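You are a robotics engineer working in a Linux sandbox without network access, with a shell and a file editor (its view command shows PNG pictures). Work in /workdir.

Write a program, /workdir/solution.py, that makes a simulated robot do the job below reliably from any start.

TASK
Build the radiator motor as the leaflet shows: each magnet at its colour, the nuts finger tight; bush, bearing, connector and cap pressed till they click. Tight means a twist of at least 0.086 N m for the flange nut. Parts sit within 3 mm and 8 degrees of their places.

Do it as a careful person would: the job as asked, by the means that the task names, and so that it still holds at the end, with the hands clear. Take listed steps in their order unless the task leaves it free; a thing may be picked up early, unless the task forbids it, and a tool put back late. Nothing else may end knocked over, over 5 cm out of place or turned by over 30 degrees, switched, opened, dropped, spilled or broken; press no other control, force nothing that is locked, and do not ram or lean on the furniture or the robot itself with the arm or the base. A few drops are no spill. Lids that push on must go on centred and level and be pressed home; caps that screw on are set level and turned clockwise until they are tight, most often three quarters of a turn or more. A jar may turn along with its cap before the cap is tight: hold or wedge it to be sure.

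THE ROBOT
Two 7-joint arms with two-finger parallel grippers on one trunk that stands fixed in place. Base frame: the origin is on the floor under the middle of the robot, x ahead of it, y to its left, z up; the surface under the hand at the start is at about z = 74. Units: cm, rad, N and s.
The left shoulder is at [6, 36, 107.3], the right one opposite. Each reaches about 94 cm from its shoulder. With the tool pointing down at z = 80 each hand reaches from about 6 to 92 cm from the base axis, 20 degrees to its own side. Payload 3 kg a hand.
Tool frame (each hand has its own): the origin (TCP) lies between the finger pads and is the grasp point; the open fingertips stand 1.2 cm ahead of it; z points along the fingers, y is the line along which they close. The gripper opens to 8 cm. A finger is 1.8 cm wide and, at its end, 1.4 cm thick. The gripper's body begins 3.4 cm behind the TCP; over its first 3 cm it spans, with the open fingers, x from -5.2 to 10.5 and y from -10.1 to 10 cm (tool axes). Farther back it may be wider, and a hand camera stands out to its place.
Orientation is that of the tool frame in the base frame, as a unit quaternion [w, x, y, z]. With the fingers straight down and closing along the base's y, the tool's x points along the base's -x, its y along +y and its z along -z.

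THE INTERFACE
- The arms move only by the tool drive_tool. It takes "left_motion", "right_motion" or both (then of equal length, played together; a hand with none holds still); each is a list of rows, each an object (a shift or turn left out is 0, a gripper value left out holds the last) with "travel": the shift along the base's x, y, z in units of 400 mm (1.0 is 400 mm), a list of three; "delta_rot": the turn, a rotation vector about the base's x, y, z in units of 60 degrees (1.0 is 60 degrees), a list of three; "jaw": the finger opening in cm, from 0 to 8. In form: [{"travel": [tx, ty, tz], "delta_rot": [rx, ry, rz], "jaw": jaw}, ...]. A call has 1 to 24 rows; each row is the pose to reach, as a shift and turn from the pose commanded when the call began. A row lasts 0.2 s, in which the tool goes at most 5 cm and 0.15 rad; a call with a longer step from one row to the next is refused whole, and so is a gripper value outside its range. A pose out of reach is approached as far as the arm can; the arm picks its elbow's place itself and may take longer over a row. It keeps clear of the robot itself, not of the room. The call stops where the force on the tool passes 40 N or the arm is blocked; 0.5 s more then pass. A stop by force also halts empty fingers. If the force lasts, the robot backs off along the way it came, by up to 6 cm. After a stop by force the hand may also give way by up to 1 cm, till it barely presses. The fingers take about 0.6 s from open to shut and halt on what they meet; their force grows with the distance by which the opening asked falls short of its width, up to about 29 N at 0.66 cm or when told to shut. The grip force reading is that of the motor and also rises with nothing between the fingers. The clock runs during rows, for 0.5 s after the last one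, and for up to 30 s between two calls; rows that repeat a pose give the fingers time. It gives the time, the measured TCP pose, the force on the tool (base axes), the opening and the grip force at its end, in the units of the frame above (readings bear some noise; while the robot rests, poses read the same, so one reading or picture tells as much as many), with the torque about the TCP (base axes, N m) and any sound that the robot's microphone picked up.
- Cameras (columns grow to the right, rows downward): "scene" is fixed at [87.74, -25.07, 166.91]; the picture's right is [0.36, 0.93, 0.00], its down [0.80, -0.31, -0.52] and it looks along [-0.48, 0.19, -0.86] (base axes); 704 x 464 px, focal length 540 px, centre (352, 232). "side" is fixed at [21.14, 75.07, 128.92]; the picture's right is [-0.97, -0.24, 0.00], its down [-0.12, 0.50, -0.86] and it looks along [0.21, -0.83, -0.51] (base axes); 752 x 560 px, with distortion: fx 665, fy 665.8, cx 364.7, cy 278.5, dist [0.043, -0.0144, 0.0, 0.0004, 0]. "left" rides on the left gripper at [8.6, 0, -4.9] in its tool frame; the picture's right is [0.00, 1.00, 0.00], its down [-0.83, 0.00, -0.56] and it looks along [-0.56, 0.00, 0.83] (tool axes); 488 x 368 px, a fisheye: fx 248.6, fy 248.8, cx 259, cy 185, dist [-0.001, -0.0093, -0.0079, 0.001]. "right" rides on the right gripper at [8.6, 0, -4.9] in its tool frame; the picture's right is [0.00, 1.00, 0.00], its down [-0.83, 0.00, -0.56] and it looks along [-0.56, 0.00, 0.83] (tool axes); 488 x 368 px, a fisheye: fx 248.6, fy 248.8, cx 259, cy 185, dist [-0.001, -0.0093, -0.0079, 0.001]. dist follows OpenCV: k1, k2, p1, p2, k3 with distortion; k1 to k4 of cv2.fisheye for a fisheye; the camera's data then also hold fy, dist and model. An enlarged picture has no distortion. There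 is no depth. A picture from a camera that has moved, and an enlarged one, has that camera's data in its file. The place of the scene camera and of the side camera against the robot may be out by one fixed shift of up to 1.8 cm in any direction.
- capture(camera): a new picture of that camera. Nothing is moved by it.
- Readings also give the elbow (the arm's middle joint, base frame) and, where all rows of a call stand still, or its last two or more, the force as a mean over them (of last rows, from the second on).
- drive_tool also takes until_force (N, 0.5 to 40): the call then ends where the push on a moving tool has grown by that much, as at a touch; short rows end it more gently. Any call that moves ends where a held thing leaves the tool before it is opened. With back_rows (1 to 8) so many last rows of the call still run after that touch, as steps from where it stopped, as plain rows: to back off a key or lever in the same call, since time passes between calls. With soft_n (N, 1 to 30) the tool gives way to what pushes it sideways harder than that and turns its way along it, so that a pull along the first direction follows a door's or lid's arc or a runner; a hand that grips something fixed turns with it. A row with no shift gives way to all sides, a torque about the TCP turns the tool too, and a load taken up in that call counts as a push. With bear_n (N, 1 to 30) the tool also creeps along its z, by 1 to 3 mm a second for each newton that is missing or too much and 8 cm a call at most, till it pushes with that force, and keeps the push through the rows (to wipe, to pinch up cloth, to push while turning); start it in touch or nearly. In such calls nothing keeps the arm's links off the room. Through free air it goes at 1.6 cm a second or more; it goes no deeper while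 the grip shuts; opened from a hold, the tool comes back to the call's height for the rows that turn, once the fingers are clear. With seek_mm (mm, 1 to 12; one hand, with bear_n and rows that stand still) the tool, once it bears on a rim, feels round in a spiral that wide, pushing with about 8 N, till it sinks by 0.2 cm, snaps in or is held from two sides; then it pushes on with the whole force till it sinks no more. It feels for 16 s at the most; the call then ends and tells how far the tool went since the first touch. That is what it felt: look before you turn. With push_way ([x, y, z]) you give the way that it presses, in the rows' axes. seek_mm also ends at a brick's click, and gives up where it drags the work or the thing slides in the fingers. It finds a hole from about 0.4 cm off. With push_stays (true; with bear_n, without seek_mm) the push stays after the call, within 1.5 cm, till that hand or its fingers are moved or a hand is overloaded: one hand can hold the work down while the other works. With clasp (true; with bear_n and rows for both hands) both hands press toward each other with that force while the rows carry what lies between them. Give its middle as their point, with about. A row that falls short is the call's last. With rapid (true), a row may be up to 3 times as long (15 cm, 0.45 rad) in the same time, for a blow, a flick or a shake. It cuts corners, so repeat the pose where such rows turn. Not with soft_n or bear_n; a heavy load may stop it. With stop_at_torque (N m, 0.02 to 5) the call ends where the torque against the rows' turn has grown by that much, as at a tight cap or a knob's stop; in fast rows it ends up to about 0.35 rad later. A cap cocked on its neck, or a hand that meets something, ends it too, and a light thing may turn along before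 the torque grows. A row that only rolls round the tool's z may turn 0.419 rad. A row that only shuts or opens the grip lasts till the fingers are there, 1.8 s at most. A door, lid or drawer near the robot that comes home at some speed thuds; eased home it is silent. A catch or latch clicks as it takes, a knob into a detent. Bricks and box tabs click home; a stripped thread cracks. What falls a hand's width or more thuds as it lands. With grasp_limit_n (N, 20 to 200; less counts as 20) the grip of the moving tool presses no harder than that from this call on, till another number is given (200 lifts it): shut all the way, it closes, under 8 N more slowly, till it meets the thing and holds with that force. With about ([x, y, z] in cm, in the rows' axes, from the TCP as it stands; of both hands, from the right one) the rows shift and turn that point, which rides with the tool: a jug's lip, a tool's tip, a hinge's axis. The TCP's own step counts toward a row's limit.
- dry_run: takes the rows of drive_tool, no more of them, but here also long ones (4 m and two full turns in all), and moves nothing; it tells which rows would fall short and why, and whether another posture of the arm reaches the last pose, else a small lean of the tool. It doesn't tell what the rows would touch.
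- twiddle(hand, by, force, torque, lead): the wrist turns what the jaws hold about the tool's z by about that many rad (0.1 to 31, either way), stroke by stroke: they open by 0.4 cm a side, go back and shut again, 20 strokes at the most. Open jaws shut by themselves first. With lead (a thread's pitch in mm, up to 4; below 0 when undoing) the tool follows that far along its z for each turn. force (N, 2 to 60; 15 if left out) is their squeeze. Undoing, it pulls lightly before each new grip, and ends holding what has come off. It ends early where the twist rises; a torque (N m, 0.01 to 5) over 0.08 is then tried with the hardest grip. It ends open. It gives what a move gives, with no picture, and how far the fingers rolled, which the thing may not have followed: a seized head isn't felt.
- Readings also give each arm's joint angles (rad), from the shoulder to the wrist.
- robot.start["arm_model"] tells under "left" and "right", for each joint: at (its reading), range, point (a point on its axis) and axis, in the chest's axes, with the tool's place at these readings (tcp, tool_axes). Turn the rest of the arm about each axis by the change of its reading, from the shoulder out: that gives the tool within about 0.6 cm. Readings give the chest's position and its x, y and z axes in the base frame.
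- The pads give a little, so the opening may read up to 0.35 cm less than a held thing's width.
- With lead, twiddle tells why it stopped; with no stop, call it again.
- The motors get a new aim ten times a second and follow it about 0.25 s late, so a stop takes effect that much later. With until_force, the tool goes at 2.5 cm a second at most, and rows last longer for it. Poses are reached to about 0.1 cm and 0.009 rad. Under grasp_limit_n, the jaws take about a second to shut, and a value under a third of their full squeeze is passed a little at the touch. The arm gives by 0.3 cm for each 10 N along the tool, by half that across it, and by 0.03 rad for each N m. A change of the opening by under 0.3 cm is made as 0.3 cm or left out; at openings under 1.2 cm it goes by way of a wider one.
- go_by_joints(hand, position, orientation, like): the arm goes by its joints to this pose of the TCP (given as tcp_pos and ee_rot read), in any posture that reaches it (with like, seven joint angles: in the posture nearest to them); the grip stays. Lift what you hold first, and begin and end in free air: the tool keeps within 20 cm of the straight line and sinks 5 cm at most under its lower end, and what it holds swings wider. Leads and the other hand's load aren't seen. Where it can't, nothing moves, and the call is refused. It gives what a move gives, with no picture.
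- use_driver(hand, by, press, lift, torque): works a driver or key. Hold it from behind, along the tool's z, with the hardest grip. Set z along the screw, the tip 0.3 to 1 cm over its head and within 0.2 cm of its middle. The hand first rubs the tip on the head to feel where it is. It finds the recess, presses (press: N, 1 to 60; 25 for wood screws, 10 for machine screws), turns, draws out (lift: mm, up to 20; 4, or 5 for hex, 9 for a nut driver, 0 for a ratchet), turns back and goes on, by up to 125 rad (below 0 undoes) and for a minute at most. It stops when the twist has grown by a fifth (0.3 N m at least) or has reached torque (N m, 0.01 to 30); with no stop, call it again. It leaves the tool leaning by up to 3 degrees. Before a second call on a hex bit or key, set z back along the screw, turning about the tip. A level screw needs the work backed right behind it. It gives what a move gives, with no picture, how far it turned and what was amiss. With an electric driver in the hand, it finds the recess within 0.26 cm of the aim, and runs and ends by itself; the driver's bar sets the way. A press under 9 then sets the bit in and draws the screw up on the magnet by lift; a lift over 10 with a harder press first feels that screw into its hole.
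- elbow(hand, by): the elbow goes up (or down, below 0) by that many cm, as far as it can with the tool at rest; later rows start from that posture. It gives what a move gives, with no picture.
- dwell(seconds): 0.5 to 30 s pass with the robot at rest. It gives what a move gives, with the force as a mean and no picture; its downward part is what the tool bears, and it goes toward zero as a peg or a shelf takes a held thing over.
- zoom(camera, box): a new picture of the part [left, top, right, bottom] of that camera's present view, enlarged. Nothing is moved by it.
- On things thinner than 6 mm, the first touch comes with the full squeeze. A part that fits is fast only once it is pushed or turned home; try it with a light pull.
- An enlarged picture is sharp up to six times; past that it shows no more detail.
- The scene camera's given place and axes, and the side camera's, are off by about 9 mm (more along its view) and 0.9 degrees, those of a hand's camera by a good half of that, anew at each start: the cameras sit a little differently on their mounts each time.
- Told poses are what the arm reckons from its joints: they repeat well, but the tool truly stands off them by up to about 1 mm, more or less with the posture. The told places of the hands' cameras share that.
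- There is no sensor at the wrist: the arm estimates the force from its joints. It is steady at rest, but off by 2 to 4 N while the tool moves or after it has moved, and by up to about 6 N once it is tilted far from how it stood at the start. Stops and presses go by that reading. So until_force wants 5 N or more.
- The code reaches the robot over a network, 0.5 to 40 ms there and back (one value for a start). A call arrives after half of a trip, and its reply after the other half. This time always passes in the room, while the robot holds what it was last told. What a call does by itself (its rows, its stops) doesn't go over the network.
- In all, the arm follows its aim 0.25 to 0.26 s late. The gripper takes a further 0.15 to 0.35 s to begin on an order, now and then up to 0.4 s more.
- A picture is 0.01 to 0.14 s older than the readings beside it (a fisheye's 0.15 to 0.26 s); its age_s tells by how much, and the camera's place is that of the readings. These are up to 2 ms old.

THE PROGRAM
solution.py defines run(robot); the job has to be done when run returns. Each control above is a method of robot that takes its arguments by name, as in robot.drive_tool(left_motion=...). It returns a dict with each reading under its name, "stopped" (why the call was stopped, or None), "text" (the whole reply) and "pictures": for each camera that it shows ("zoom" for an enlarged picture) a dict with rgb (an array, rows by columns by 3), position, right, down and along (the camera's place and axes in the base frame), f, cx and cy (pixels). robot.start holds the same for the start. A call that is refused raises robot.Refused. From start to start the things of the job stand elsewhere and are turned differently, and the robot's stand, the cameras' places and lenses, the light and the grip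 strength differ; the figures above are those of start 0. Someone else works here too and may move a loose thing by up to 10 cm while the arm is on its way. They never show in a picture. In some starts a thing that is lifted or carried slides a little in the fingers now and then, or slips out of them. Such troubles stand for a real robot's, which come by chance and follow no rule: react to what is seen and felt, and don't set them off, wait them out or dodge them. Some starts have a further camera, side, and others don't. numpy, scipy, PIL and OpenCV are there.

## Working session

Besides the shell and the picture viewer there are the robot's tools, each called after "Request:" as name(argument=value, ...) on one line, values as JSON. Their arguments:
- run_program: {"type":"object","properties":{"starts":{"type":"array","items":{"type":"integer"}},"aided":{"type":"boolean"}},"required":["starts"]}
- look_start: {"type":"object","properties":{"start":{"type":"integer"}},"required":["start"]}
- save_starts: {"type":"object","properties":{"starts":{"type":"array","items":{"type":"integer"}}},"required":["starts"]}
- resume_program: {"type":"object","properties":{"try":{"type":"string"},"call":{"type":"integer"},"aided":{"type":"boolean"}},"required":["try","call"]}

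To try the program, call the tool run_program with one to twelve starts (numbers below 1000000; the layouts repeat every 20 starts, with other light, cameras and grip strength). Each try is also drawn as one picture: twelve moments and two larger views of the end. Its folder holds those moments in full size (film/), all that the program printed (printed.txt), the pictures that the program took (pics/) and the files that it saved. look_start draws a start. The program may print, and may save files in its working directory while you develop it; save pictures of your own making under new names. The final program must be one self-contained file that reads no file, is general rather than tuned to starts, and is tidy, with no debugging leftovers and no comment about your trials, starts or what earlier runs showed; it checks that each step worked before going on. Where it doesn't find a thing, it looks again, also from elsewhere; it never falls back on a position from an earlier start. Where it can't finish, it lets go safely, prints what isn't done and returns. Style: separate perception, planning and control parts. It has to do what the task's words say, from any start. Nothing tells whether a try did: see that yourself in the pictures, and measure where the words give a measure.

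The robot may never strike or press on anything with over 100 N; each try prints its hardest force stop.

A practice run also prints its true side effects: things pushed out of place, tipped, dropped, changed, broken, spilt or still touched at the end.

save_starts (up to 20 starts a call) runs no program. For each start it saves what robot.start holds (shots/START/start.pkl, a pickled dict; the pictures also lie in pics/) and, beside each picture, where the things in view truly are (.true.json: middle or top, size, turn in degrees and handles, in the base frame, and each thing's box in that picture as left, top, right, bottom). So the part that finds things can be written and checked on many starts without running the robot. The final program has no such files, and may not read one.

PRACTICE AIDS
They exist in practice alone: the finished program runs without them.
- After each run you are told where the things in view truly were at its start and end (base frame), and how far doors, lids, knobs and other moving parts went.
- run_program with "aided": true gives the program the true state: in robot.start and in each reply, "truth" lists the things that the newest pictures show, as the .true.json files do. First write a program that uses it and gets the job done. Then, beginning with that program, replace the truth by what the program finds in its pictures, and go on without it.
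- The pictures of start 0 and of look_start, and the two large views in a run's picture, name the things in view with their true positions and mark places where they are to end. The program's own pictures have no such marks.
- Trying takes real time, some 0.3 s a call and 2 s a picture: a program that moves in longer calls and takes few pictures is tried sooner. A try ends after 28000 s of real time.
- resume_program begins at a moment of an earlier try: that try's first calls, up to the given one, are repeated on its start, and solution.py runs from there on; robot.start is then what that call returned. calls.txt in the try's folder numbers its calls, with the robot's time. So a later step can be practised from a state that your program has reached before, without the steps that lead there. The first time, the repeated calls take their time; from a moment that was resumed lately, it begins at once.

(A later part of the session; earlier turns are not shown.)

Request:
run_program(starts=[153,140,143,144,146,147])

```text
start 153: the program ran to its end; ended at 1909 s after 929 calls; force stops 0; side effects: none; picture: runs/026_start153/film.png
truly, at the start (base frame, cm): red field magnet middle [45.4, 31.6, 76.3], turned 115.0 degrees; blue field magnet middle [40.6, 22.5, 76.3], turned -90.0 degrees; red field magnet middle [38.1, 3.8, 76.3], turned 78.0 degrees; blue field magnet middle [32.5, 21.2, 75.4], turned 158.0 degrees; rewound armature middle [60.9, -14.8, 78.3], turned -27.0 degrees; brush plate middle [56.4, 12.1, 75.7], turned 93.0 degrees; carbon brush middle [31.6, 0.3, 74.5], turned -147.0 degrees; carbon brush middle [38.7, -28.2, 75.4], turned 123.0 degrees; carbon brush middle [31.8, -15.6, 74.5], turned 71.0 degrees; carbon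 brush middle [64.9, -39.1, 74.5], turned 17.0 degrees; nylon spacer middle [31.6, -22.3, 74.3], turned -92.0 degrees; motor end shield middle [62.7, 28.2, 75.7], turned 160.0 degrees; bronze bush middle [42.6, -26.9, 75.4], turned -85.0 degrees; shaft bearing middle [58.3, -44.6, 74.4], turned 60.0 degrees; flange nut middle [39.1, -18.0, 75.3], turned -90.0 degrees; flange nut middle [42.4, -22.3, 75.3], turned -114.0 degrees
truly, at the end (base frame, cm): red field magnet middle [52.1, -6.0, 77.5], turned -89.0 degrees; blue field magnet middle [48.1, -2.0, 77.5], turned 179.0 degrees; red field magnet middle [52.1, 2.1, 77.5], turned 90.0 degrees; blue field magnet middle [56.1, -1.9, 77.5], turned 0.0 degrees; rewound armature middle [52.1, -2.0, 78.8], turned 9.0 degrees; brush plate middle [51.0, -2.0, 80.1], turned -90.0 degrees; carbon brush middle [52.1, -4.5, 80.1], turned -90.0 degrees; carbon brush middle [54.6, -2.0, 80.1], turned 0.0 degrees; carbon brush middle [52.1, 0.6, 80.1], turned 89.0 degrees; carbon brush middle [49.6, -2.0, 80.1], turned -1.0 degrees; nylon spacer middle [52.1, -2.0, 81.0], turned -62.0 degrees; motor end shield middle [51.9, -2.0, 81.7], turned -90.0 degrees; bronze bush middle [52.1, -2.0, 75.8], turned -52.0 degrees; shaft bearing middle [52.1, -2.0, 81.8], turned 105.0 degrees; flange nut middle [56.0, -6.6, 81.6], turned -86.0 degrees; flange nut middle [47.5, 1.9, 81.6], turned -123.0 degrees
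The brush has to be taken again: the brush is not where it was.

start 140: the program ran to its end; ended at 2036 s after 1018 calls; force stops 1, the hardest at 54 N; side effects: none; picture: runs/026_start140/film.png
truly, at the start (base frame, cm): red field magnet middle [43.3, 31.3, 76.3], turned 77.0 degrees; blue field magnet middle [40.6, 22.5, 76.3], turned -90.0 degrees; red field magnet middle [32.8, 13.8, 74.7], turned 10.0 degrees; blue field magnet middle [31.9, 20.0, 75.4], turned -147.0 degrees; rewound armature middle [33.7, -7.0, 77.5], turned -2.0 degrees; brush plate middle [54.5, 13.5, 75.7], turned -90.0 degrees; carbon brush middle [57.2, -32.5, 75.4], turned -75.0 degrees; carbon brush middle [34.4, -0.4, 75.1], turned 177.0 degrees; carbon brush middle [63.6, -17.1, 75.4], turned -68.0 degrees; carbon brush middle [53.6, -22.2, 75.4], turned 164.0 degrees; nylon spacer middle [31.3, -32.4, 74.3], turned -118.0 degrees; motor end shield middle [59.5, 30.0, 75.7], turned -64.0 degrees; bronze bush middle [37.6, -40.8, 74.5], turned 112.0 degrees; shaft bearing middle [63.8, -29.0, 75.3], turned 56.0 degrees; flange nut middle [39.1, -18.0, 75.3], turned -90.0 degrees; flange nut middle [30.8, -19.7, 74.4], turned 4.0 degrees
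truly, at the end (base frame, cm): red field magnet middle [52.1, 2.0, 77.5], turned 90.0 degrees; blue field magnet middle [48.1, -2.0, 77.5], turned 180.0 degrees; red field magnet middle [52.1, -6.0, 77.5], turned -90.0 degrees; blue field magnet middle [56.2, -2.0, 77.5], turned 0.0 degrees; rewound armature middle [52.1, -2.0, 78.8], turned -17.0 degrees; brush plate middle [51.1, -2.0, 80.1], turned -90.0 degrees; carbon brush middle [54.7, -2.0, 80.1], turned -180.0 degrees; carbon brush middle [52.2, -4.6, 80.1], turned -90.0 degrees; carbon brush middle [49.7, -2.0, 80.1], turned 0.0 degrees; carbon brush middle [52.2, 0.6, 80.1], turned -90.0 degrees; nylon spacer middle [52.1, -2.0, 81.0], turned -42.0 degrees; motor end shield middle [52.0, -2.0, 81.7], turned -90.0 degrees; bronze bush middle [52.1, -2.0, 75.8], turned -143.0 degrees; shaft bearing middle [52.1, -2.0, 81.8], turned 87.0 degrees; flange nut middle [56.0, -6.6, 81.6], turned -85.0 degrees; flange nut middle [47.5, 1.9, 81.6], turned 58.0 degrees
The bush has to be taken again: the bush is not where it was.

start 143: the program ran to its end; ended at 1930 s after 869 calls; force stops 0; side effects: none; picture: runs/026_start143/film.png
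truly, at the start (base frame, cm): red field magnet middle [40.9, 34.7, 76.3], turned -164.0 degrees; blue field magnet middle [35.6, 27.5, 76.3], turned -90.0 degrees; red field magnet middle [32.7, 10.7, 76.3], turned 42.0 degrees; blue field magnet middle [27.2, 23.7, 75.4], turned -79.0 degrees; rewound armature middle [51.1, -13.0, 78.4], turned -90.0 degrees; brush plate middle [52.4, 17.3, 75.7], turned 94.0 degrees; carbon brush middle [27.4, -18.2, 74.5], turned -119.0 degrees; carbon brush middle [28.3, 5.0, 74.5], turned 139.0 degrees; carbon brush middle [57.0, -20.4, 75.4], turned 48.0 degrees; carbon brush middle [35.0, -36.1, 74.5], turned -176.0 degrees; nylon spacer middle [59.3, -36.2, 74.3], turned -64.0 degrees; motor end shield middle [58.1, 33.8, 75.7], turned 77.0 degrees; bronze bush middle [66.9, -28.7, 74.5], turned -168.0 degrees; shaft bearing middle [44.7, -26.2, 75.3], turned -176.0 degrees; flange nut middle [34.1, -13.0, 75.3], turned -90.0 degrees; flange nut middle [32.9, -19.4, 75.3], turned 38.0 degrees
truly, at the end (base frame, cm): red field magnet middle [47.2, -1.1, 77.5], turned -89.0 degrees; blue field magnet middle [43.1, 3.0, 77.5], turned -180.0 degrees; red field magnet middle [47.1, 7.1, 77.5], turned 90.0 degrees; blue field magnet middle [51.2, 3.0, 77.5], turned 0.0 degrees; rewound armature middle [47.1, 3.0, 78.8], turned -75.0 degrees; brush plate middle [46.0, 2.9, 80.1], turned -90.0 degrees; carbon brush middle [49.6, 2.9, 80.1], turned 180.0 degrees; carbon brush middle [47.1, 0.4, 80.1], turned 90.0 degrees; carbon brush middle [47.1, 5.5, 80.1], turned 91.0 degrees; carbon brush middle [44.6, 2.9, 80.1], turned 1.0 degrees; nylon spacer middle [47.1, 3.0, 81.0], turned -18.0 degrees; motor end shield middle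 [47.0, 3.0, 81.7], turned -90.0 degrees; bronze bush middle [47.1, 3.0, 75.8], turned -123.0 degrees; shaft bearing middle [47.1, 3.0, 81.8], turned -146.0 degrees; flange nut middle [51.0, 7.6, 81.6], turned -69.0 degrees; flange nut middle [42.5, -0.9, 81.6], turned 56.0 degrees
The brush has to be taken again: the brush is not where it was.

start 144: the program ran to its end; ended at 2016 s after 932 calls; force stops 0; side effects: none; picture: runs/026_start144/film.png
truly, at the start (base frame, cm): red field magnet middle [30.6, 36.1, 76.3], turned -70.0 degrees; blue field magnet middle [35.6, 27.5, 76.3], turned -90.0 degrees; red field magnet middle [31.0, 6.5, 76.3], turned -30.0 degrees; blue field magnet middle [28.5, 25.3, 75.0], turned 20.0 degrees; rewound armature middle [51.8, -39.8, 77.5], turned -11.0 degrees; brush plate middle [47.8, 18.3, 75.7], turned -7.0 degrees; carbon brush middle [27.0, -7.7, 74.5], turned 94.0 degrees; carbon brush middle [66.4, -19.8, 74.5], turned 138.0 degrees; carbon brush middle [28.3, -27.3, 74.5], turned -111.0 degrees; carbon brush middle [34.3, -16.8, 75.4], turned 55.0 degrees; nylon spacer middle [40.3, -23.8, 75.2], turned 116.0 degrees; motor end shield middle [53.3, 36.0, 75.7], turned -19.0 degrees; bronze bush middle [30.7, -18.7, 75.4], turned 155.0 degrees; shaft bearing middle [32.4, -5.0, 75.3], turned -149.0 degrees; flange nut middle [34.1, -13.0, 75.3], turned -90.0 degrees; flange nut middle [26.5, -19.8, 74.4], turned 57.0 degrees
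truly, at the end (base frame, cm): red field magnet middle [47.1, -1.0, 77.5], turned -90.0 degrees; blue field magnet middle [43.1, 3.0, 77.5], turned -179.0 degrees; red field magnet middle [47.1, 7.0, 77.5], turned 90.0 degrees; blue field magnet middle [51.2, 3.0, 77.5], turned 0.0 degrees; rewound armature middle [47.1, 3.0, 78.8], turned 34.0 degrees; brush plate middle [46.0, 3.0, 80.1], turned -90.0 degrees; carbon brush middle [47.2, 5.6, 80.1], turned 90.0 degrees; carbon brush middle [49.7, 3.1, 80.1], turned 0.0 degrees; carbon brush middle [44.6, 3.0, 80.1], turned -1.0 degrees; carbon brush middle [47.1, 0.5, 80.1], turned 89.0 degrees; nylon spacer middle [47.1, 3.0, 81.0], turned 145.0 degrees; motor end shield middle [47.0, 3.0, 81.7], turned -90.0 degrees; bronze bush middle [47.1, 3.0, 75.8], turned 168.0 degrees; shaft bearing middle [47.1, 3.0, 81.8], turned -149.0 degrees; flange nut middle [51.0, 7.6, 81.6], turned -68.0 degrees; flange nut middle [51.0, -1.6, 81.6], turned 109.0 degrees

start 146: the program ran to its end; ended at 1779 s after 834 calls; force stops 0; side effects: none; picture: runs/026_start146/film.png
truly, at the start (base frame, cm): red field magnet middle [36.5, 31.0, 75.4], turned -16.0 degrees; blue field magnet middle [40.6, 12.5, 76.3], turned -90.0 degrees; red field magnet middle [30.3, 1.6, 75.4], turned -177.0 degrees; blue field magnet middle [36.4, 6.8, 76.3], turned 89.0 degrees; rewound armature middle [37.0, -13.6, 78.4], turned -65.0 degrees; brush plate middle [58.8, 5.2, 75.7], turned 90.0 degrees; carbon brush middle [35.9, -50.7, 74.5], turned -94.0 degrees; carbon brush middle [64.7, -32.1, 75.1], turned 170.0 degrees; carbon brush middle [73.7, -40.9, 74.5], turned -13.0 degrees; carbon brush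 middle [60.0, -32.7, 75.4], turned 18.0 degrees; nylon spacer middle [61.3, -51.1, 74.3], turned -30.0 degrees; motor end shield middle [58.7, 19.9, 75.7], turned -14.0 degrees; bronze bush middle [61.8, -55.4, 74.5], turned 141.0 degrees; shaft bearing middle [32.9, -34.0, 74.4], turned 94.0 degrees; flange nut middle [39.1, -28.0, 75.3], turned -90.0 degrees; flange nut middle [51.4, -31.4, 75.3], turned -172.0 degrees
truly, at the end (base frame, cm): red field magnet middle [52.1, -16.1, 77.5], turned -90.0 degrees; blue field magnet middle [48.1, -12.0, 77.5], turned 180.0 degrees; red field magnet middle [52.1, -8.0, 77.5], turned 90.0 degrees; blue field magnet middle [56.1, -12.0, 77.5], turned 0.0 degrees; rewound armature middle [52.1, -12.0, 78.8], turned -65.0 degrees; brush plate middle [51.0, -12.0, 80.1], turned -90.0 degrees; carbon brush middle [52.2, -14.5, 80.1], turned -90.0 degrees; carbon brush middle [54.7, -12.0, 80.1], turned -180.0 degrees; carbon brush middle [49.6, -12.0, 80.1], turned -180.0 degrees; carbon brush middle [52.1, -9.4, 80.1], turned 90.0 degrees; nylon spacer middle [52.1, -12.0, 81.0], turned 16.0 degrees; motor end shield middle [52.0, -12.0, 81.7], turned -90.0 degrees; bronze bush middle [52.1, -12.0, 75.8], turned -144.0 degrees; shaft bearing middle [52.1, -12.0, 81.8], turned 140.0 degrees; flange nut middle [47.5, -8.2, 81.6], turned -89.0 degrees; flange nut middle [56.0, -7.4, 81.6], turned -146.0 degrees

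start 147: the program ran to its end; ended at 1969 s after 959 calls; force stops 0; side effects: none; picture: runs/026_start147/film.png
truly, at the start (base frame, cm): red field magnet middle [30.8, 45.1, 76.0], turned -169.0 degrees; blue field magnet middle [35.6, 32.5, 76.3], turned -90.0 degrees; red field magnet middle [26.7, 21.8, 75.4], turned 140.0 degrees; blue field magnet middle [32.4, 22.6, 76.3], turned 28.0 degrees; rewound armature middle [51.1, -8.0, 78.4], turned -90.0 degrees; brush plate middle [49.5, 23.5, 75.7], turned -90.0 degrees; carbon brush middle [30.2, -25.0, 75.4], turned 76.0 degrees; carbon brush middle [56.7, -27.2, 75.4], turned -174.0 degrees; carbon brush middle [26.9, -4.7, 74.5], turned -179.0 degrees; carbon brush middle [37.8, -21.3, 75.4], turned 6.0 degrees; nylon spacer middle [42.4, -12.4, 75.2], turned -109.0 degrees; motor end shield middle [53.6, 39.0, 75.7], turned -63.0 degrees; bronze bush middle [58.2, -12.7, 75.4], turned 171.0 degrees; shaft bearing middle [26.9, -0.5, 74.4], turned 80.0 degrees; flange nut middle [34.1, -8.0, 75.3], turned -90.0 degrees; flange nut middle [30.9, -14.1, 75.3], turned 154.0 degrees
truly, at the end (base frame, cm): red field magnet middle [47.1, 12.0, 77.5], turned 90.0 degrees; blue field magnet middle [43.1, 8.0, 77.5], turned 180.0 degrees; red field magnet middle [47.1, 3.9, 77.5], turned -89.0 degrees; blue field magnet middle [51.2, 8.0, 77.5], turned 0.0 degrees; rewound armature middle [47.1, 8.0, 78.8], turned -75.0 degrees; brush plate middle [46.0, 8.0, 80.1], turned -90.0 degrees; carbon brush middle [49.6, 8.1, 80.1], turned -180.0 degrees; carbon brush middle [44.5, 8.1, 80.1], turned 0.0 degrees; carbon brush middle [47.1, 5.5, 80.1], turned 90.0 degrees; carbon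 brush middle [47.0, 10.6, 80.1], turned 91.0 degrees; nylon spacer middle [47.1, 8.0, 81.0], turned -94.0 degrees; motor end shield middle [46.9, 8.0, 81.7], turned -90.0 degrees; bronze bush middle [47.1, 8.0, 75.8], turned 169.0 degrees; shaft bearing middle [47.1, 8.0, 81.8], turned 78.0 degrees; flange nut middle [51.0, 12.6, 81.6], turned -69.0 degrees; flange nut middle [42.5, 4.1, 81.6], turned 175.0 degrees
The brush did not go in: the right arm was stopped: stopped in row 19 (right hand): the held thing left the tool; the commanded pose is now the measured one.
```

```bash
cd /workdir; for r in runs/026_*; do echo $r $(grep -c Fitted $r/notes.txt); done; for r in runs/026_*; do echo == $r; grep -v "no way" $r/notes.txt | grep -E "again|did not|not sit|No click|could not|CHECK2|retrace|shoved|leap|blocked|searching" | cut -c1-200; done; grep -n -i "force" runs/026_start140/replies.txt | grep -i "stopped" | grep -v "until" | cut -c1-300 | head
```

```text
runs/026_start140 20
runs/026_start143 20
runs/026_start144 20
runs/026_start146 20
runs/026_start147 20
runs/026_start153 20
== runs/026_start140
[84 v33] >> The bush has to be taken again: the bush is not where it was.
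== runs/026_start143
[349 v89] >> The brush has to be taken again: the brush is not where it was.
== runs/026_start144
== runs/026_start146
== runs/026_start147
[455 v105] >> The brush did not go in: the right arm was stopped: stopped in row 19 (right hand): the held thing left the tool; the commanded pose is now the measured one.
== runs/026_start153
[401 v97] >> The brush has to be taken again: the brush is not where it was.
221:stopped in row 12 (left hand): the force on the tool changed by as much as was asked; the commanded pose now lies on the row's line, as far along as the tool got
507:stopped in row 12 (right hand): the force on the tool changed by as much as was asked; the commanded pose now lies on the row's line, as far along as the tool got
1714:stopped in row 7 (right hand): the force on the tool changed by as much as was asked; the commanded pose now lies on the row's line, as far along as the tool got
1785:stopped in row 7 (right hand): the force on the tool passed its limit at 54 N (the readings are from after the stop); the commanded pose is now the measured one
5376:stopped in row 15 (right hand): the force on the tool changed by as much as was asked; the commanded pose now lies on the row's line, as far along as the tool got
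6305:stopped in row 7 (left hand): the force on the tool changed by as much as was asked; the commanded pose now lies on the row's line, as far along as the tool got
6442:stopped in row 7 (left hand): the force on the tool changed by as much as was asked; the commanded pose now lies on the row's line, as far along as the tool got
10871:stopped in row 9 (right hand): the force on the tool changed by as much as was asked; the commanded pose now lies on the row's line, as far along as the tool got
12115:stopped in row 6 (right hand): the force on the tool changed by as much as was asked; the commanded pose now lies on the row's line, as far along as the tool got
13203:stopped in row 7 (right hand): the force on the tool changed by as much as was asked; the commanded pose now lies on the row's line, as far along as the tool got
```

View /workdir/runs/026_start140/film.png

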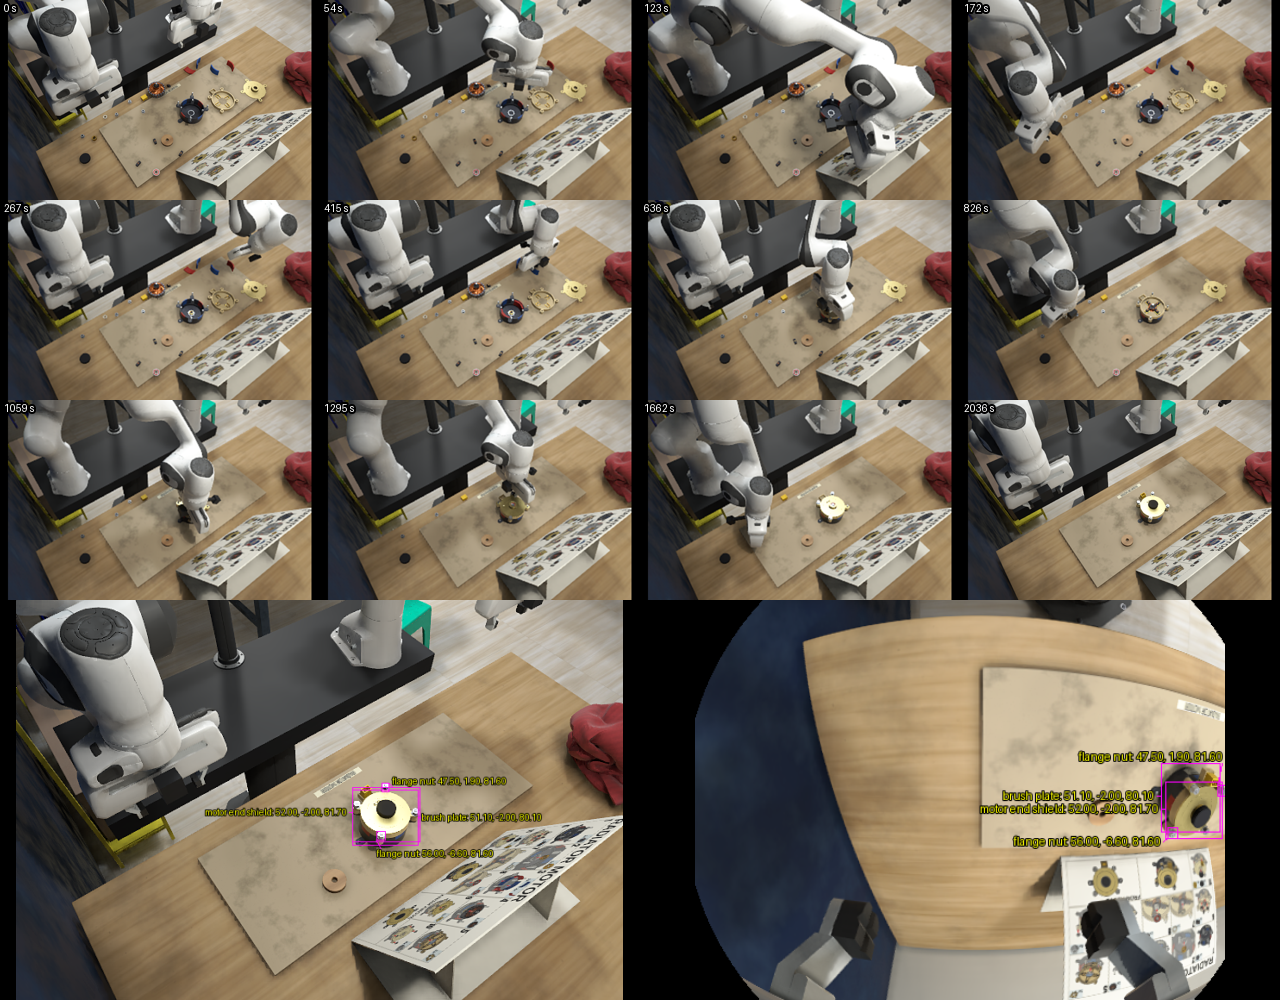

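```bash
cd /workdir && sed -n 1700,1830p runs/026_start140/replies.txt | grep -v "^left_\|^chest" | cut -c1-260; grep -v "no way" runs/026_start140/notes.txt | awk -F'[[ ]' '$2>=95 && $2<=150' | cut -c1-220
```

```text
right_tcp_pos: [52.17, -1.97, 77.32]
right_ee_rot: [-0.005, -0.706, 0.708, -0.005]
right_force: [1.4, 1.6, 2.8]
right_moment: [-0.17, 0.0, -0.09]
right_opening: 1.83
right_grasp_force: 40.7
right_joint angles: [0.464, 0.599, 0.157, 2.091, -0.222, 0.476, -0.773]
right_elbow: [27.42, -23.8, 128.79]
right joints allow a turn about the tool's z of: [3.665, -3.316]
stopped in row 7 (right hand): the force on the tool changed by as much as was asked; the commanded pose now lies on the row's line, as far along as the tool got
#137 drive_tool {'right_motion': (8, [0.0, 0.0, 0.0], None), 'bear_n': 12}
t: 236.7
right_tcp_pos: [52.17, -1.97, 77.32]
right_ee_rot: [-0.004, -0.706, 0.708, -0.005]
right_force: [-2.2, -1.3, 12.4]
right_mean force: [-1.89, -0.89, 11.49]
right_moment: [-0.21, -0.02, -0.1]
right_opening: 1.83
right_grasp_force: 40.1
right_joint angles: [0.466, 0.599, 0.157, 2.093, -0.223, 0.471, -0.771]
right_elbow: [27.42, -23.8, 128.79]
right joints allow a turn about the tool's z of: [3.665, -3.316]
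#138 drive_tool {'right_motion': (8, [0.0, 0.0, 0.0], None), 'bear_n': 21}
t: 238.8
right_tcp_pos: [52.12, -1.97, 77.19]
right_ee_rot: [-0.003, -0.705, 0.709, -0.007]
right_force: [-5.0, -4.2, 20.5]
right_mean force: [-4.88, -3.95, 19.5]
right_moment: [-0.27, 0.06, -0.08]
right_opening: 1.86
right_grasp_force: 40.0
right_joint angles: [0.468, 0.602, 0.155, 2.093, -0.225, 0.468, -0.768]
right_elbow: [27.41, -23.79, 128.7]
right joints allow a turn about the tool's z of: [3.665, -3.316]
#139 drive_tool {'right_motion': (8, [0.0, 0.0, 0.0], None), 'bear_n': 28}
t: 240.6
right_tcp_pos: [52.15, -1.91, 77.01]
right_ee_rot: [-0.006, -0.706, 0.708, -0.005]
right_force: [-1.3, -0.4, 6.1]
right_mean force: [-8.38, -5.34, 25.58]
right_moment: [-0.31, 0.09, -0.12]
right_opening: 1.86
right_grasp_force: 39.5
right_joint angles: [0.464, 0.607, 0.157, 2.087, -0.225, 0.475, -0.771]
right_elbow: [27.49, -23.81, 128.61]
right joints allow a turn about the tool's z of: [3.665, -3.316]
stops so far: 1, the hardest at 54 N
stopped in row 7 (right hand): the force on the tool passed its limit at 54 N (the readings are from after the stop); the commanded pose is now the measured one
#140 drive_tool {'right_motion': (1, [0.0, 0.0, 0.1], None)}
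t: 241.3
right_tcp_pos: [52.14, -1.91, 77.01]
right_ee_rot: [-0.005, -0.706, 0.708, -0.005]
right_force: [1.5, 1.7, 1.4]
right_moment: [-0.27, 0.08, -0.11]
right_opening: 1.86
right_grasp_force: 39.8
right_joint angles: [0.466, 0.607, 0.157, 2.087, -0.225, 0.471, -0.77]
right_elbow: [27.49, -23.81, 128.61]
right joints allow a turn about the tool's z of: [3.665, -3.316]
stops so far: 1, the hardest at 54 N
#141 drive_tool {'right_motion': (2, [0.0, 0.0, 0.0], 2.8)}
t: 242.9
right_tcp_pos: [52.14, -1.91, 77.0]
right_ee_rot: [-0.005, -0.706, 0.708, -0.005]
right_force: [1.9, 1.9, 0.5]
right_mean force: [1.76, 1.93, 0.8]
right_moment: [-0.26, 0.08, -0.12]
right_opening: 2.78
right_grasp_force: 0.1
right_joint angles: [0.466, 0.607, 0.157, 2.087, -0.225, 0.471, -0.77]
right_elbow: [27.49, -23.81, 128.61]
right joints allow a turn about the tool's z of: [3.665, -3.316]
[95 v37] found bush [ 31.4 -41.8  74.6] t0 0.80;
[95 v37] top bush [ 31.4  -41.83  74.07   0.     0.     0.  ] 0
[97 v37] stand up 2.0 [ 0. 24. -0.] [ 39.91 -32.19  76.7 ] [60. 20.  0.]
[100 v38] two bush [ 31.41 -41.81  74.07   0.     0.    -0.03] [ 0.01  0.02 -0.    0.    0.   -0.03] 0.8
[102 v38] at grasp [0.03 0.01 0.04] [1.5 0.6 2. ] [-0.03 24.   -0.  ]
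[104 v38] shut 1.86 40.4 [1.5 0.6 1.9]
[108 v38] put down [0.   0.02 0.06] [ 2.4  1.1 -0.3]
[115 v40] found bush [ 40.  -31.9  75.5] t0 0.81;
[115 v40] top bush [ 40.05 -31.93  74.98   0.     0.    -0.  ] 0
[119 v41] two bush [ 40.05 -31.91  74.99   0.     0.    -0.01] [ 0.    0.02  0.01  0.    0.   -0.01] 0.76
[123 v41] at grasp [-0.   -0.01  0.02] [-1.2  1.1  0.5] [44.99 -0.    0.  ]
[125 v41] shut 1.83 40.2 [-0.6  0.8 -0.7]
[130 v42] held [-0.05  0.02  0.02] [-0.04 -0.54 -0.  ] 0.68
[131 v43] motor [-0.01  0.03 -0.04 -0.29  0.02  0.04] 0.59
[136 v43] down 0 [0.06 0.02 0.29] [1.4 1.6 2.8] 1.83
[137 v43] press 12 [0.07 0.02 0.29] [-2.2 -1.3 12.4] 0
[138 v43] press 21 [0.02 0.02 0.16] [-5.  -4.2 20.5] 0
[139 v43] press 28 [ 0.04  0.08 -0.02] [-1.3 -0.4  6.1] 0
[147 v43] pushed [0.03 0.   0.08] [-9.5 -7.2 32. ] 1
```

```bash
cd /workdir && cat src/a_geometry.py src/b_shapes.py
```

```text
"""Builds the radiator motor of the leaflet with two arms and their hand cameras.

Units are cm, rad, N and s; poses are 4x4 matrices. The file has five parts:
geometry, shapes, perception, planning and control.
"""
import collections
import copy
import functools
import itertools
import re

import cv2
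import numpy as np
from scipy import ndimage
from scipy.optimize import least_squares
from scipy.spatial.transform import Rotation

# =============================================================================
# Geometry
# =============================================================================

X, Y, Z = np.eye(3)
DEG = np.pi / 180


def vec(*values):
    return np.array(values, float)


def unit(v):
    return np.asarray(v, float) / (np.linalg.norm(v, axis=-1, keepdims=True) + 1e-12)


def turn(rotvec):
    return cv2.Rodrigues(np.asarray(rotvec, float))[0]


def turn_of(R):
    return Rotation.from_matrix(R).as_rotvec()


def pose(position=(0, 0, 0), R=None):
    T = np.eye(4)
    T[:3, 3] = position
    if R is not None:
        T[:3, :3] = R
    return T


def spin(angle, axis=Z):
    return pose(R=turn(angle * axis))


def inverse(T):
    return pose(-T[:3, :3].T @ T[:3, 3], T[:3, :3].T)


def apply(T, points):
    return np.asarray(points, float) @ T[:3, :3].T + T[:3, 3]


def shifted(T, shift):
    return pose(T[:3, 3] + shift, T[:3, :3])


def nudged(T, x):
    """T shifted by x[:3] and turned about its own origin by x[3:], in the outer axes."""
    return pose(T[:3, 3] + x[:3], turn(x[3:6]) @ T[:3, :3])


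def angle_between(a, b):
    return float(np.arccos(np.clip(unit(a) @ unit(b), -1, 1)))


def turn_between(a, b):
    """The shortest rotation that takes direction a to direction b."""
    axis = np.cross(a, b)
    if np.linalg.norm(axis) < 1e-9:
        axis = np.cross(a, X if abs(unit(a)[0]) < 0.9 else Y)
    return turn(unit(axis) * angle_between(a, b))


def heading(v):
    return float(np.arctan2(v[1], v[0]))


def bearing(angle):
    return vec(np.cos(angle), np.sin(angle), 0)


def wrap(angle, period=2 * np.pi):
    return (angle + period / 2) % period - period / 2


def flat_distance(a, b):
    return float(np.hypot(a[0] - b[0], a[1] - b[1]))


def depth_below(R, points):
    """How far points reach below their origin when turned by R."""
    return -(points @ R[2]).min()


def preferred(options, wanted):
    """The options in their order, those that are wanted first."""
    others = []
    for option in options:
        if wanted(option):
            yield option
        else:
            others.append(option)
    yield from others


def ranked(options):
    """The options that have a merit, best first, from tuples that begin with it."""
    return sorted((option for option in options if option[0] is not None), key=lambda option: -option[0])


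class Solid:
    """A convex body between planes, optionally cut down to an annulus about a vertical axis."""

    def __init__(self, normals, offsets, centre=None, radii=None):
        self.normals, self.offsets = np.array(normals, float), np.array(offsets, float)
        self.centre, self.radii = centre, radii
        self.curves, self.walls, self.drawn = [], [], True

    def hides(self, points, eye, slack=0.012):
        """Which of the points have this body between them and the eye."""
        rays = eye - points
        room = self.offsets - slack - points @ self.normals.T
        rate = rays @ self.normals.T
        rate = np.where(np.abs(rate) < 1e-9, 1e-9, rate)
        cross = room / rate
        enter = np.maximum(np.where(rate < 0, cross, 0).max(1), 0)
        leave = np.minimum(np.where(rate > 0, cross, 1).min(1), 1)
        hit = enter < leave
        if self.radii is None or not hit.any():
            return hit
        start, step = points[:, :2] - self.centre, rays[:, :2]
        nearest = -(start * step).sum(1) / ((step * step).sum(1) + 1e-12)

        def radius(t):
            return np.linalg.norm(start + step * t[:, None], axis=1)

        least = radius(np.minimum(np.maximum(nearest, enter), leave))
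        most = np.maximum(radius(enter), radius(leave))
        return hit & (least < self.radii[1] - slack) & (most > self.radii[0] + slack)

    def distance(self, points):
        """How far each point is outside at least; negative inside."""
        gap = (points @ self.normals.T - self.offsets).max(1)
        if self.radii is None:
            return gap
        r = np.linalg.norm(points[:, :2] - self.centre, axis=1)
        return np.maximum(gap, np.maximum(r - self.radii[1], self.radii[0] - r))


def segment(a, b):
    a, b = np.array(a, float), np.array(b, float)
    return np.linalg.norm(b - a), lambda s: a + s[:, None] * (b - a)


def arc(radius, z, centre=(0, 0), span=(0, 2 * np.pi)):
    def curve(s):
        a = span[0] + s * (span[1] - span[0])
        return np.stack([centre[0] + radius * np.cos(a), centre[1] + radius * np.sin(a), 0 * a + z], 1)

    return radius * (span[1] - span[0]), curve


def ring(inner, outer, low, high, centre=(0, 0), span=None):
    """A tube along z (a rod if inner is 0), or the sector of it within span."""
    normals, offsets = [Z, -Z], [high, -low]
    centre = np.array(centre, float)
    if span:
        normals += [bearing(span[0] - np.pi / 2), bearing(span[1] + np.pi / 2)]
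        offsets += [n[:2] @ centre for n in normals[2:]]
    solid = Solid(normals, offsets, centre, (inner if inner else -9.0, outer))
    reach = span or (0, 2 * np.pi)
    solid.curves = [arc(r, z, centre, reach) for r in (inner, outer) if r for z in (low, high)]
    solid.walls = [(outer, low, high, reach)]
    for a in span or ():
        corners = [vec(*centre, z) + r * bearing(a)
                   for r, z in ((inner, low), (outer, low), (outer, high), (inner, high))]
        solid.curves += [segment(corners[i - 1], corners[i]) for i in range(4)]
    return solid


def prism(outline, low, high):
    """An upright body over a convex outline given counter-clockwise."""
    corners = [vec(x, y, 0) for x, y in outline]
    sides = list(zip(corners, corners[1:] + corners[:1]))
    normals = [unit(np.cross(b - a, Z)) for a, b in sides]
    solid = Solid(normals + [Z, -Z], [n @ a for n, (a, _) in zip(normals, sides)] + [high, -low])
    for a, b in sides:
        solid.curves += [segment(a + low * Z, b + low * Z), segment(a + high * Z, b + high * Z),
                         segment(a + low * Z, a + high * Z)]
    return solid


def block(xs, ys, zs, angle=0.0):
    outline = [(xs[0], ys[0], 0), (xs[1], ys[0], 0), (xs[1], ys[1], 0), (xs[0], ys[1], 0)]
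    return prism(apply(spin(angle), outline)[:, :2], *zs)


def plain(solid):
    """The same body, as one whose edges are not looked for in pictures."""
    solid.walls, solid.drawn = [], False
    return solid


class Body:
    """A union of solids."""

    def __init__(self, solids):
        self.solids = solids

    def hides(self, points, eye):
        return np.any([solid.hides(points, eye) for solid in self.solids], axis=0)

    def distance(self, points):
        return np.min([solid.distance(points) for solid in self.solids], axis=0)


class Shape(Body):
    """Solids and painted lines, with the edges sampled for fitting to pictures."""

    def __init__(self, solids, lines=(), spacing=0.1):
        super().__init__(solids)
        self.spacing = spacing
        points, tangents, drawn = [], [], []
        for owner, curves in [(s, s.curves) for s in solids] + [(None, lines)]:
            for length, curve in curves:
                count = max(1, int(length / spacing + 0.37))
                s = (np.arange(count) + 0.5) / count
                p = curve(s)
                free = np.ones(count, bool)
                for other in solids:
                    if owner is not None and other is not owner:
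                        free &= other.distance(p) > 0.004
                points.append(p[free])
                tangents.append(unit(curve(s + 1e-3) - curve(s - 1e-3))[free])
                drawn += [owner is None or owner.drawn] * free.sum()
        self.points = np.concatenate(points)
        self.lines = self.points[drawn], np.concatenate(tangents)[drawn]
        self.middle = (self.points.min(0) + self.points.max(0)) / 2
        self.radius = float(np.linalg.norm(self.points - self.middle, axis=1).max())

    def edges(self, eye):
        """All edge points and their directions, with the outlines of round walls seen from the eye."""
        points, tangents = [self.lines[0]], [self.lines[1]]
        for solid in self.solids:
            for radius, low, high, span in solid.walls:
                away = eye[:2] - solid.centre
                count = int((high - low) / self.spacing + 0.37)
                if np.linalg.norm(away) <= radius or not count:
                    continue
                for side in (-1, 1):
                    a = heading(away) + side * np.arccos(radius / np.linalg.norm(away))
                    if (a - span[0]) % (2 * np.pi) <= span[1] - span[0]:
                        z = low + (high - low) * (np.arange(count) + 0.5) / count
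                        points.append(vec(*solid.centre, 0) + radius * bearing(a) + z[:, None] * Z)
                        tangents.append(np.tile(Z, (count, 1)))
        return np.concatenate(points), np.concatenate(tangents)


class Group:
    """Shapes at fixed poses that are fitted or avoided as one."""

    def __init__(self, members):
        self.members = list(members)
        self.points = np.concatenate([apply(T, shape.points) for shape, T in self.members])
        self.middle = (self.points.min(0) + self.points.max(0)) / 2
        self.radius = float(np.linalg.norm(self.points - self.middle, axis=1).max())

    def hides(self, points, eye):
        return np.any([shape.hides(apply(inverse(T), points), apply(inverse(T), eye))
                       for shape, T in self.members], axis=0)

    def edges(self, eye):
        edges = [(shape.edges(apply(inverse(T), eye)), T) for shape, T in self.members]
        return (np.concatenate([apply(T, points) for (points, _), T in edges]),
                np.concatenate([tangents @ T[:3, :3].T for (_, tangents), T in edges]))


# =============================================================================
# Shapes: the parts, with z up and the origin under their middle as they are built in
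# =============================================================================

STUD_ANGLES = [a * DEG for a in (140, -50, -140, 50)]
STUD_RADIUS = 5.97
STUDS = [STUD_RADIUS * bearing(a) for a in STUD_ANGLES]
QUARTERS = [k * np.pi / 2 for k in range(4)]
FLOOR, LEDGE, RIM, STUD_TOP = 0.36, 1.13, 4.39, 7.14
MAGNET_CENTRE, BRUSH_CENTRE, SOCKET = 4.45, 2.55, -6.255
TIP = 1.23


def bevelled(inner, outer, height, inner_bevel, outer_bevel):
    bevel = max(inner_bevel, outer_bevel)
    return [ring(inner, outer, 0, height - bevel),
            ring(inner and inner + inner_bevel, outer - outer_bevel, height - bevel, height)]


def outline(half_x, half_y, z, centre=0.0):
    corners = [(centre + i * half_x, j * half_y, z) for i, j in ((-1, -1), (1, -1), (1, 1), (-1, 1))]
    return [segment(corners[k - 1], corners[k]) for k in range(4)]


def housing_shape():
    solids = [ring(4.83, 5.09, 0.28, RIM), ring(1.11, 1.375, FLOOR, 0.8), ring(4.17, 4.84, FLOOR, LEDGE),
              plain(ring(0, 4.85, 0, FLOOR))]
    for a, stud in zip(STUD_ANGLES, STUDS):
        solids += [ring(0, 0.294, RIM, STUD_TOP - 0.04, stud[:2]),
                   ring(0, 0.79, RIM - 0.33, RIM - 0.01, stud[:2], (a - np.pi / 2, a + np.pi / 2)),
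                   plain(block((5, STUD_RADIUS + 0.01), (-0.79, 0.79), (RIM - 0.33, RIM - 0.01), a))]
    for a in QUARTERS:
        solids.append(plain(block((4.2, 4.8), (-0.45, 0.45), (LEDGE, 3.9), a + np.pi / 4)))
    for side in (1, -1):
        solids += [ring(0, 0.88, 0.2, 0.27, (0, side * 6.2)), ring(0, 0.27, 0.27, 0.85, (0, side * 6.2)),
                   plain(block((5, 6.2), (-0.88, 0.88), (0, 0.27), side * np.pi / 2))]
    marks = [segment(4.83 * bearing(a + d) + (RIM + 0.01) * Z, 5.09 * bearing(a + d) + (RIM + 0.01) * Z)
             for a in QUARTERS for d in (-0.246, 0.246)]
    return Shape(solids, marks, 0.14)


def plate_shape():
    solids = [ring(4.7, 5.04, 0, 1.59), ring(1.78, 4.71, 0, 0.29), block((-7.24, -5.27), (-1.29, 1.29), (0, 1.19))]
    for a, stud in zip(STUD_ANGLES, STUDS):
        solids += [ring(0.335, 0.735, 0, 1.59, stud[:2]), plain(block((4.9, 5.4), (-0.35, 0.35), (0, 1.59), a))]
    for a in QUARTERS:
        solids += [block((1.84, 3.82), (0.59, 0.72), (0.29, 0.8), a),
                   block((1.84, 3.82), (-0.72, -0.59), (0.29, 0.8), a),
                   block((3.7, 3.82), (-0.59, 0.59), (0.29, 0.8), a)]
    return Shape(solids, outline(0.835, 1.14, 1.19, SOCKET), 0.14)


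def shield_shape():
    solids = [ring(0.875, 5.05, 0.17, 0.25), ring(0.875, 1.61, 0.25, 1.57), plain(ring(0.9, 5.0, 0, 0.2))]
    for a, stud in zip(STUD_ANGLES, STUDS):
        solids += [ring(0.335, 0.82, 0.17, 0.25, stud[:2]), plain(block((4.9, 5.5), (-0.55, 0.55), (0, 0.25), a))]
    return Shape(solids, spacing=0.14)


def armature_shape():
    return Shape([ring(0, 3.97, 1.45, 3.43), plain(ring(0, 2.0, 3.43, 3.95)), plain(ring(0, 0.5, 0, 1.45)),
                  ring(0, 1.365, 4.0, 5.38), ring(0, 1.3, 5.38, 5.43),
                  ring(0, 0.497, 5.43, 6.91), ring(0, 0.42, 6.91, 7.0)], spacing=0.1)


def connector_shape():
    return Shape([block((-0.69, 0.69), (-0.985, 0.985), (0, 2.6))],
                 outline(0.69, 0.985, 2.0) + outline(0.495, 0.75, 2.6), 0.07)


def nut_shape():
    corners = [(0.7 * bearing(k * np.pi / 3))[:2] for k in range(6)]
    return Shape([prism(corners, 0.11, 0.89), ring(0, 0.78, 0, 0.11)], [arc(0.33, 0.89), arc(0.33, 0)], 0.05)


SHAPES = {
    "housing": housing_shape(),
    "plate": plate_shape(),
    "shield": shield_shape(),
    "armature": armature_shape(),
    "nut": nut_shape(),
    "magnet": Shape([ring(4.2, 4.71, 0, 2.88, (-MAGNET_CENTRE, 0), (-0.62, 0.62))]),
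    "brush": Shape([block((-1.01, 1.01), (-0.44, 0.44), (0, 1.04)), ring(0, 0.195, 1.04, 1.1)], spacing=0.05),
    "connector": connector_shape(),
    "bush": Shape(bevelled(0.51, 0.995, 1.0, 0.13, 0.07), spacing=0.06),
    "spacer": Shape(bevelled(0.52, 0.85, 0.6, 0.06, 0.04), spacing=0.05),
    "bearing": Shape(bevelled(0.51, 1.295, 0.8, 0.05, 0.06), [arc(0.72, 0.8), arc(1.06, 0.8)], 0.08),
    "cap": Shape(bevelled(0, 2.0, 1.0, 0, 0.11), [arc(1.62, 0)], 0.08),
    "stand": Shape([ring(0.65, 2.4, 0, 1.1)]),
}
REVERSIBLE = ("bush", "spacer", "bearing", "magnet")


def fingers(opening):
    """The two fingers in the tool frame."""
    return finger_shape(round(opening, 1))


@functools.lru_cache(None)
def finger_shape(opening):
    steps = (((0, 1.4), (-0.55, TIP)), ((0.3, 2.0), (-1.3, -0.55)), ((0.7, 2.65), (-3.4, -1.3)))
    return Shape([block((-0.9, 0.9), sorted(side * (opening / 2 + y) for y in ys), zs)
                  for side in (1, -1) for ys, zs in steps], spacing=0.3)


HAND = Shape([block((-1.95, 1.95), (-10.3, 10.3), (-6, -3.4)), block((-2.6, 2.6), (-10.5, 10.5), (-13, -6.01)),
              block((-5.4, -2.61), (-1.9, 1.9), (-8.1, -4.3)), block((2.61, 7.5), (-0.7, 0.7), (-10, -6.6)),
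              block((7.7, 10.6), (-1.5, 1.5), (-8, -5.6)), block((9.2, 10.0), (-1.5, 1.5), (-5.59, -4.8)),
              ring(0, 5, -24, -13.01)], spacing=0.8)
PALM = Shape(HAND.solids[:1], spacing=0.8)
# The left (1) and right (-1) wrist, from their centres: x towards the tool's axis, z against the tool's z.
WRIST = {sign: Shape([block((-6, 13.5), (-6, 6), (-5.5, 8.5)),
                      block((-6, 5.5), sorted((sign * -6.01, sign * -13)), (-5.5, 8.5))], spacing=1.2)
         for sign in (1, -1)}

# The work place, in the housing's frame; the leaflet and its stand, from the middle of its foot.
MAT_X, MAT_Y, MAT_HEIGHT = (-17.0, 12.0), (-35.5, 35.5), 0.9
LABEL_X, LABEL_HALF = (-16.1, -14.55), 6.5
TABLE_HEIGHT, TABLE_FRONT, TABLE_RIGHT = 74.0, -23.5, -60.0
MAT = Shape([block(MAT_X, MAT_Y, (-MAT_HEIGHT - 1, 0))], spacing=0.4)
TABLE = Shape([block((TABLE_FRONT, 50), (TABLE_RIGHT, 80), (-9, -MAT_HEIGHT))], spacing=3)
CLOTH = Shape([prism([(6, 52), (9.5, 46), (15, 43.5), (30, 45), (32, 72), (9, 72), (6, 60)], -1, 9)], spacing=1.5)
WALL = Shape([block((-90, 50), (-110, -62), (-1, 100))], spacing=20)
LEAFLET_WIDTH, LEAFLET_LENGTH, LEAFLET_SLOPE = 42.0, 29.7, 60 * DEG


def leaflet_shape():
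    top = LEAFLET_LENGTH * bearing(LEAFLET_SLOPE)[[0, 2, 1]]
    solid = Solid([turn(-LEAFLET_SLOPE * Y) @ Z, X, Y, -Y, Z, -Z],
                  [0, 18, LEAFLET_WIDTH / 2, LEAFLET_WIDTH / 2, top[2], 0.5])
    side = LEAFLET_WIDTH / 2 * Y
    solid.curves = [segment(-side, side), segment(side, side + top), segment(-side, top - side),
                    segment(top - side, top + side)]
    return Shape([solid], spacing=0.5)


LEAFLET = leaflet_shape()
```

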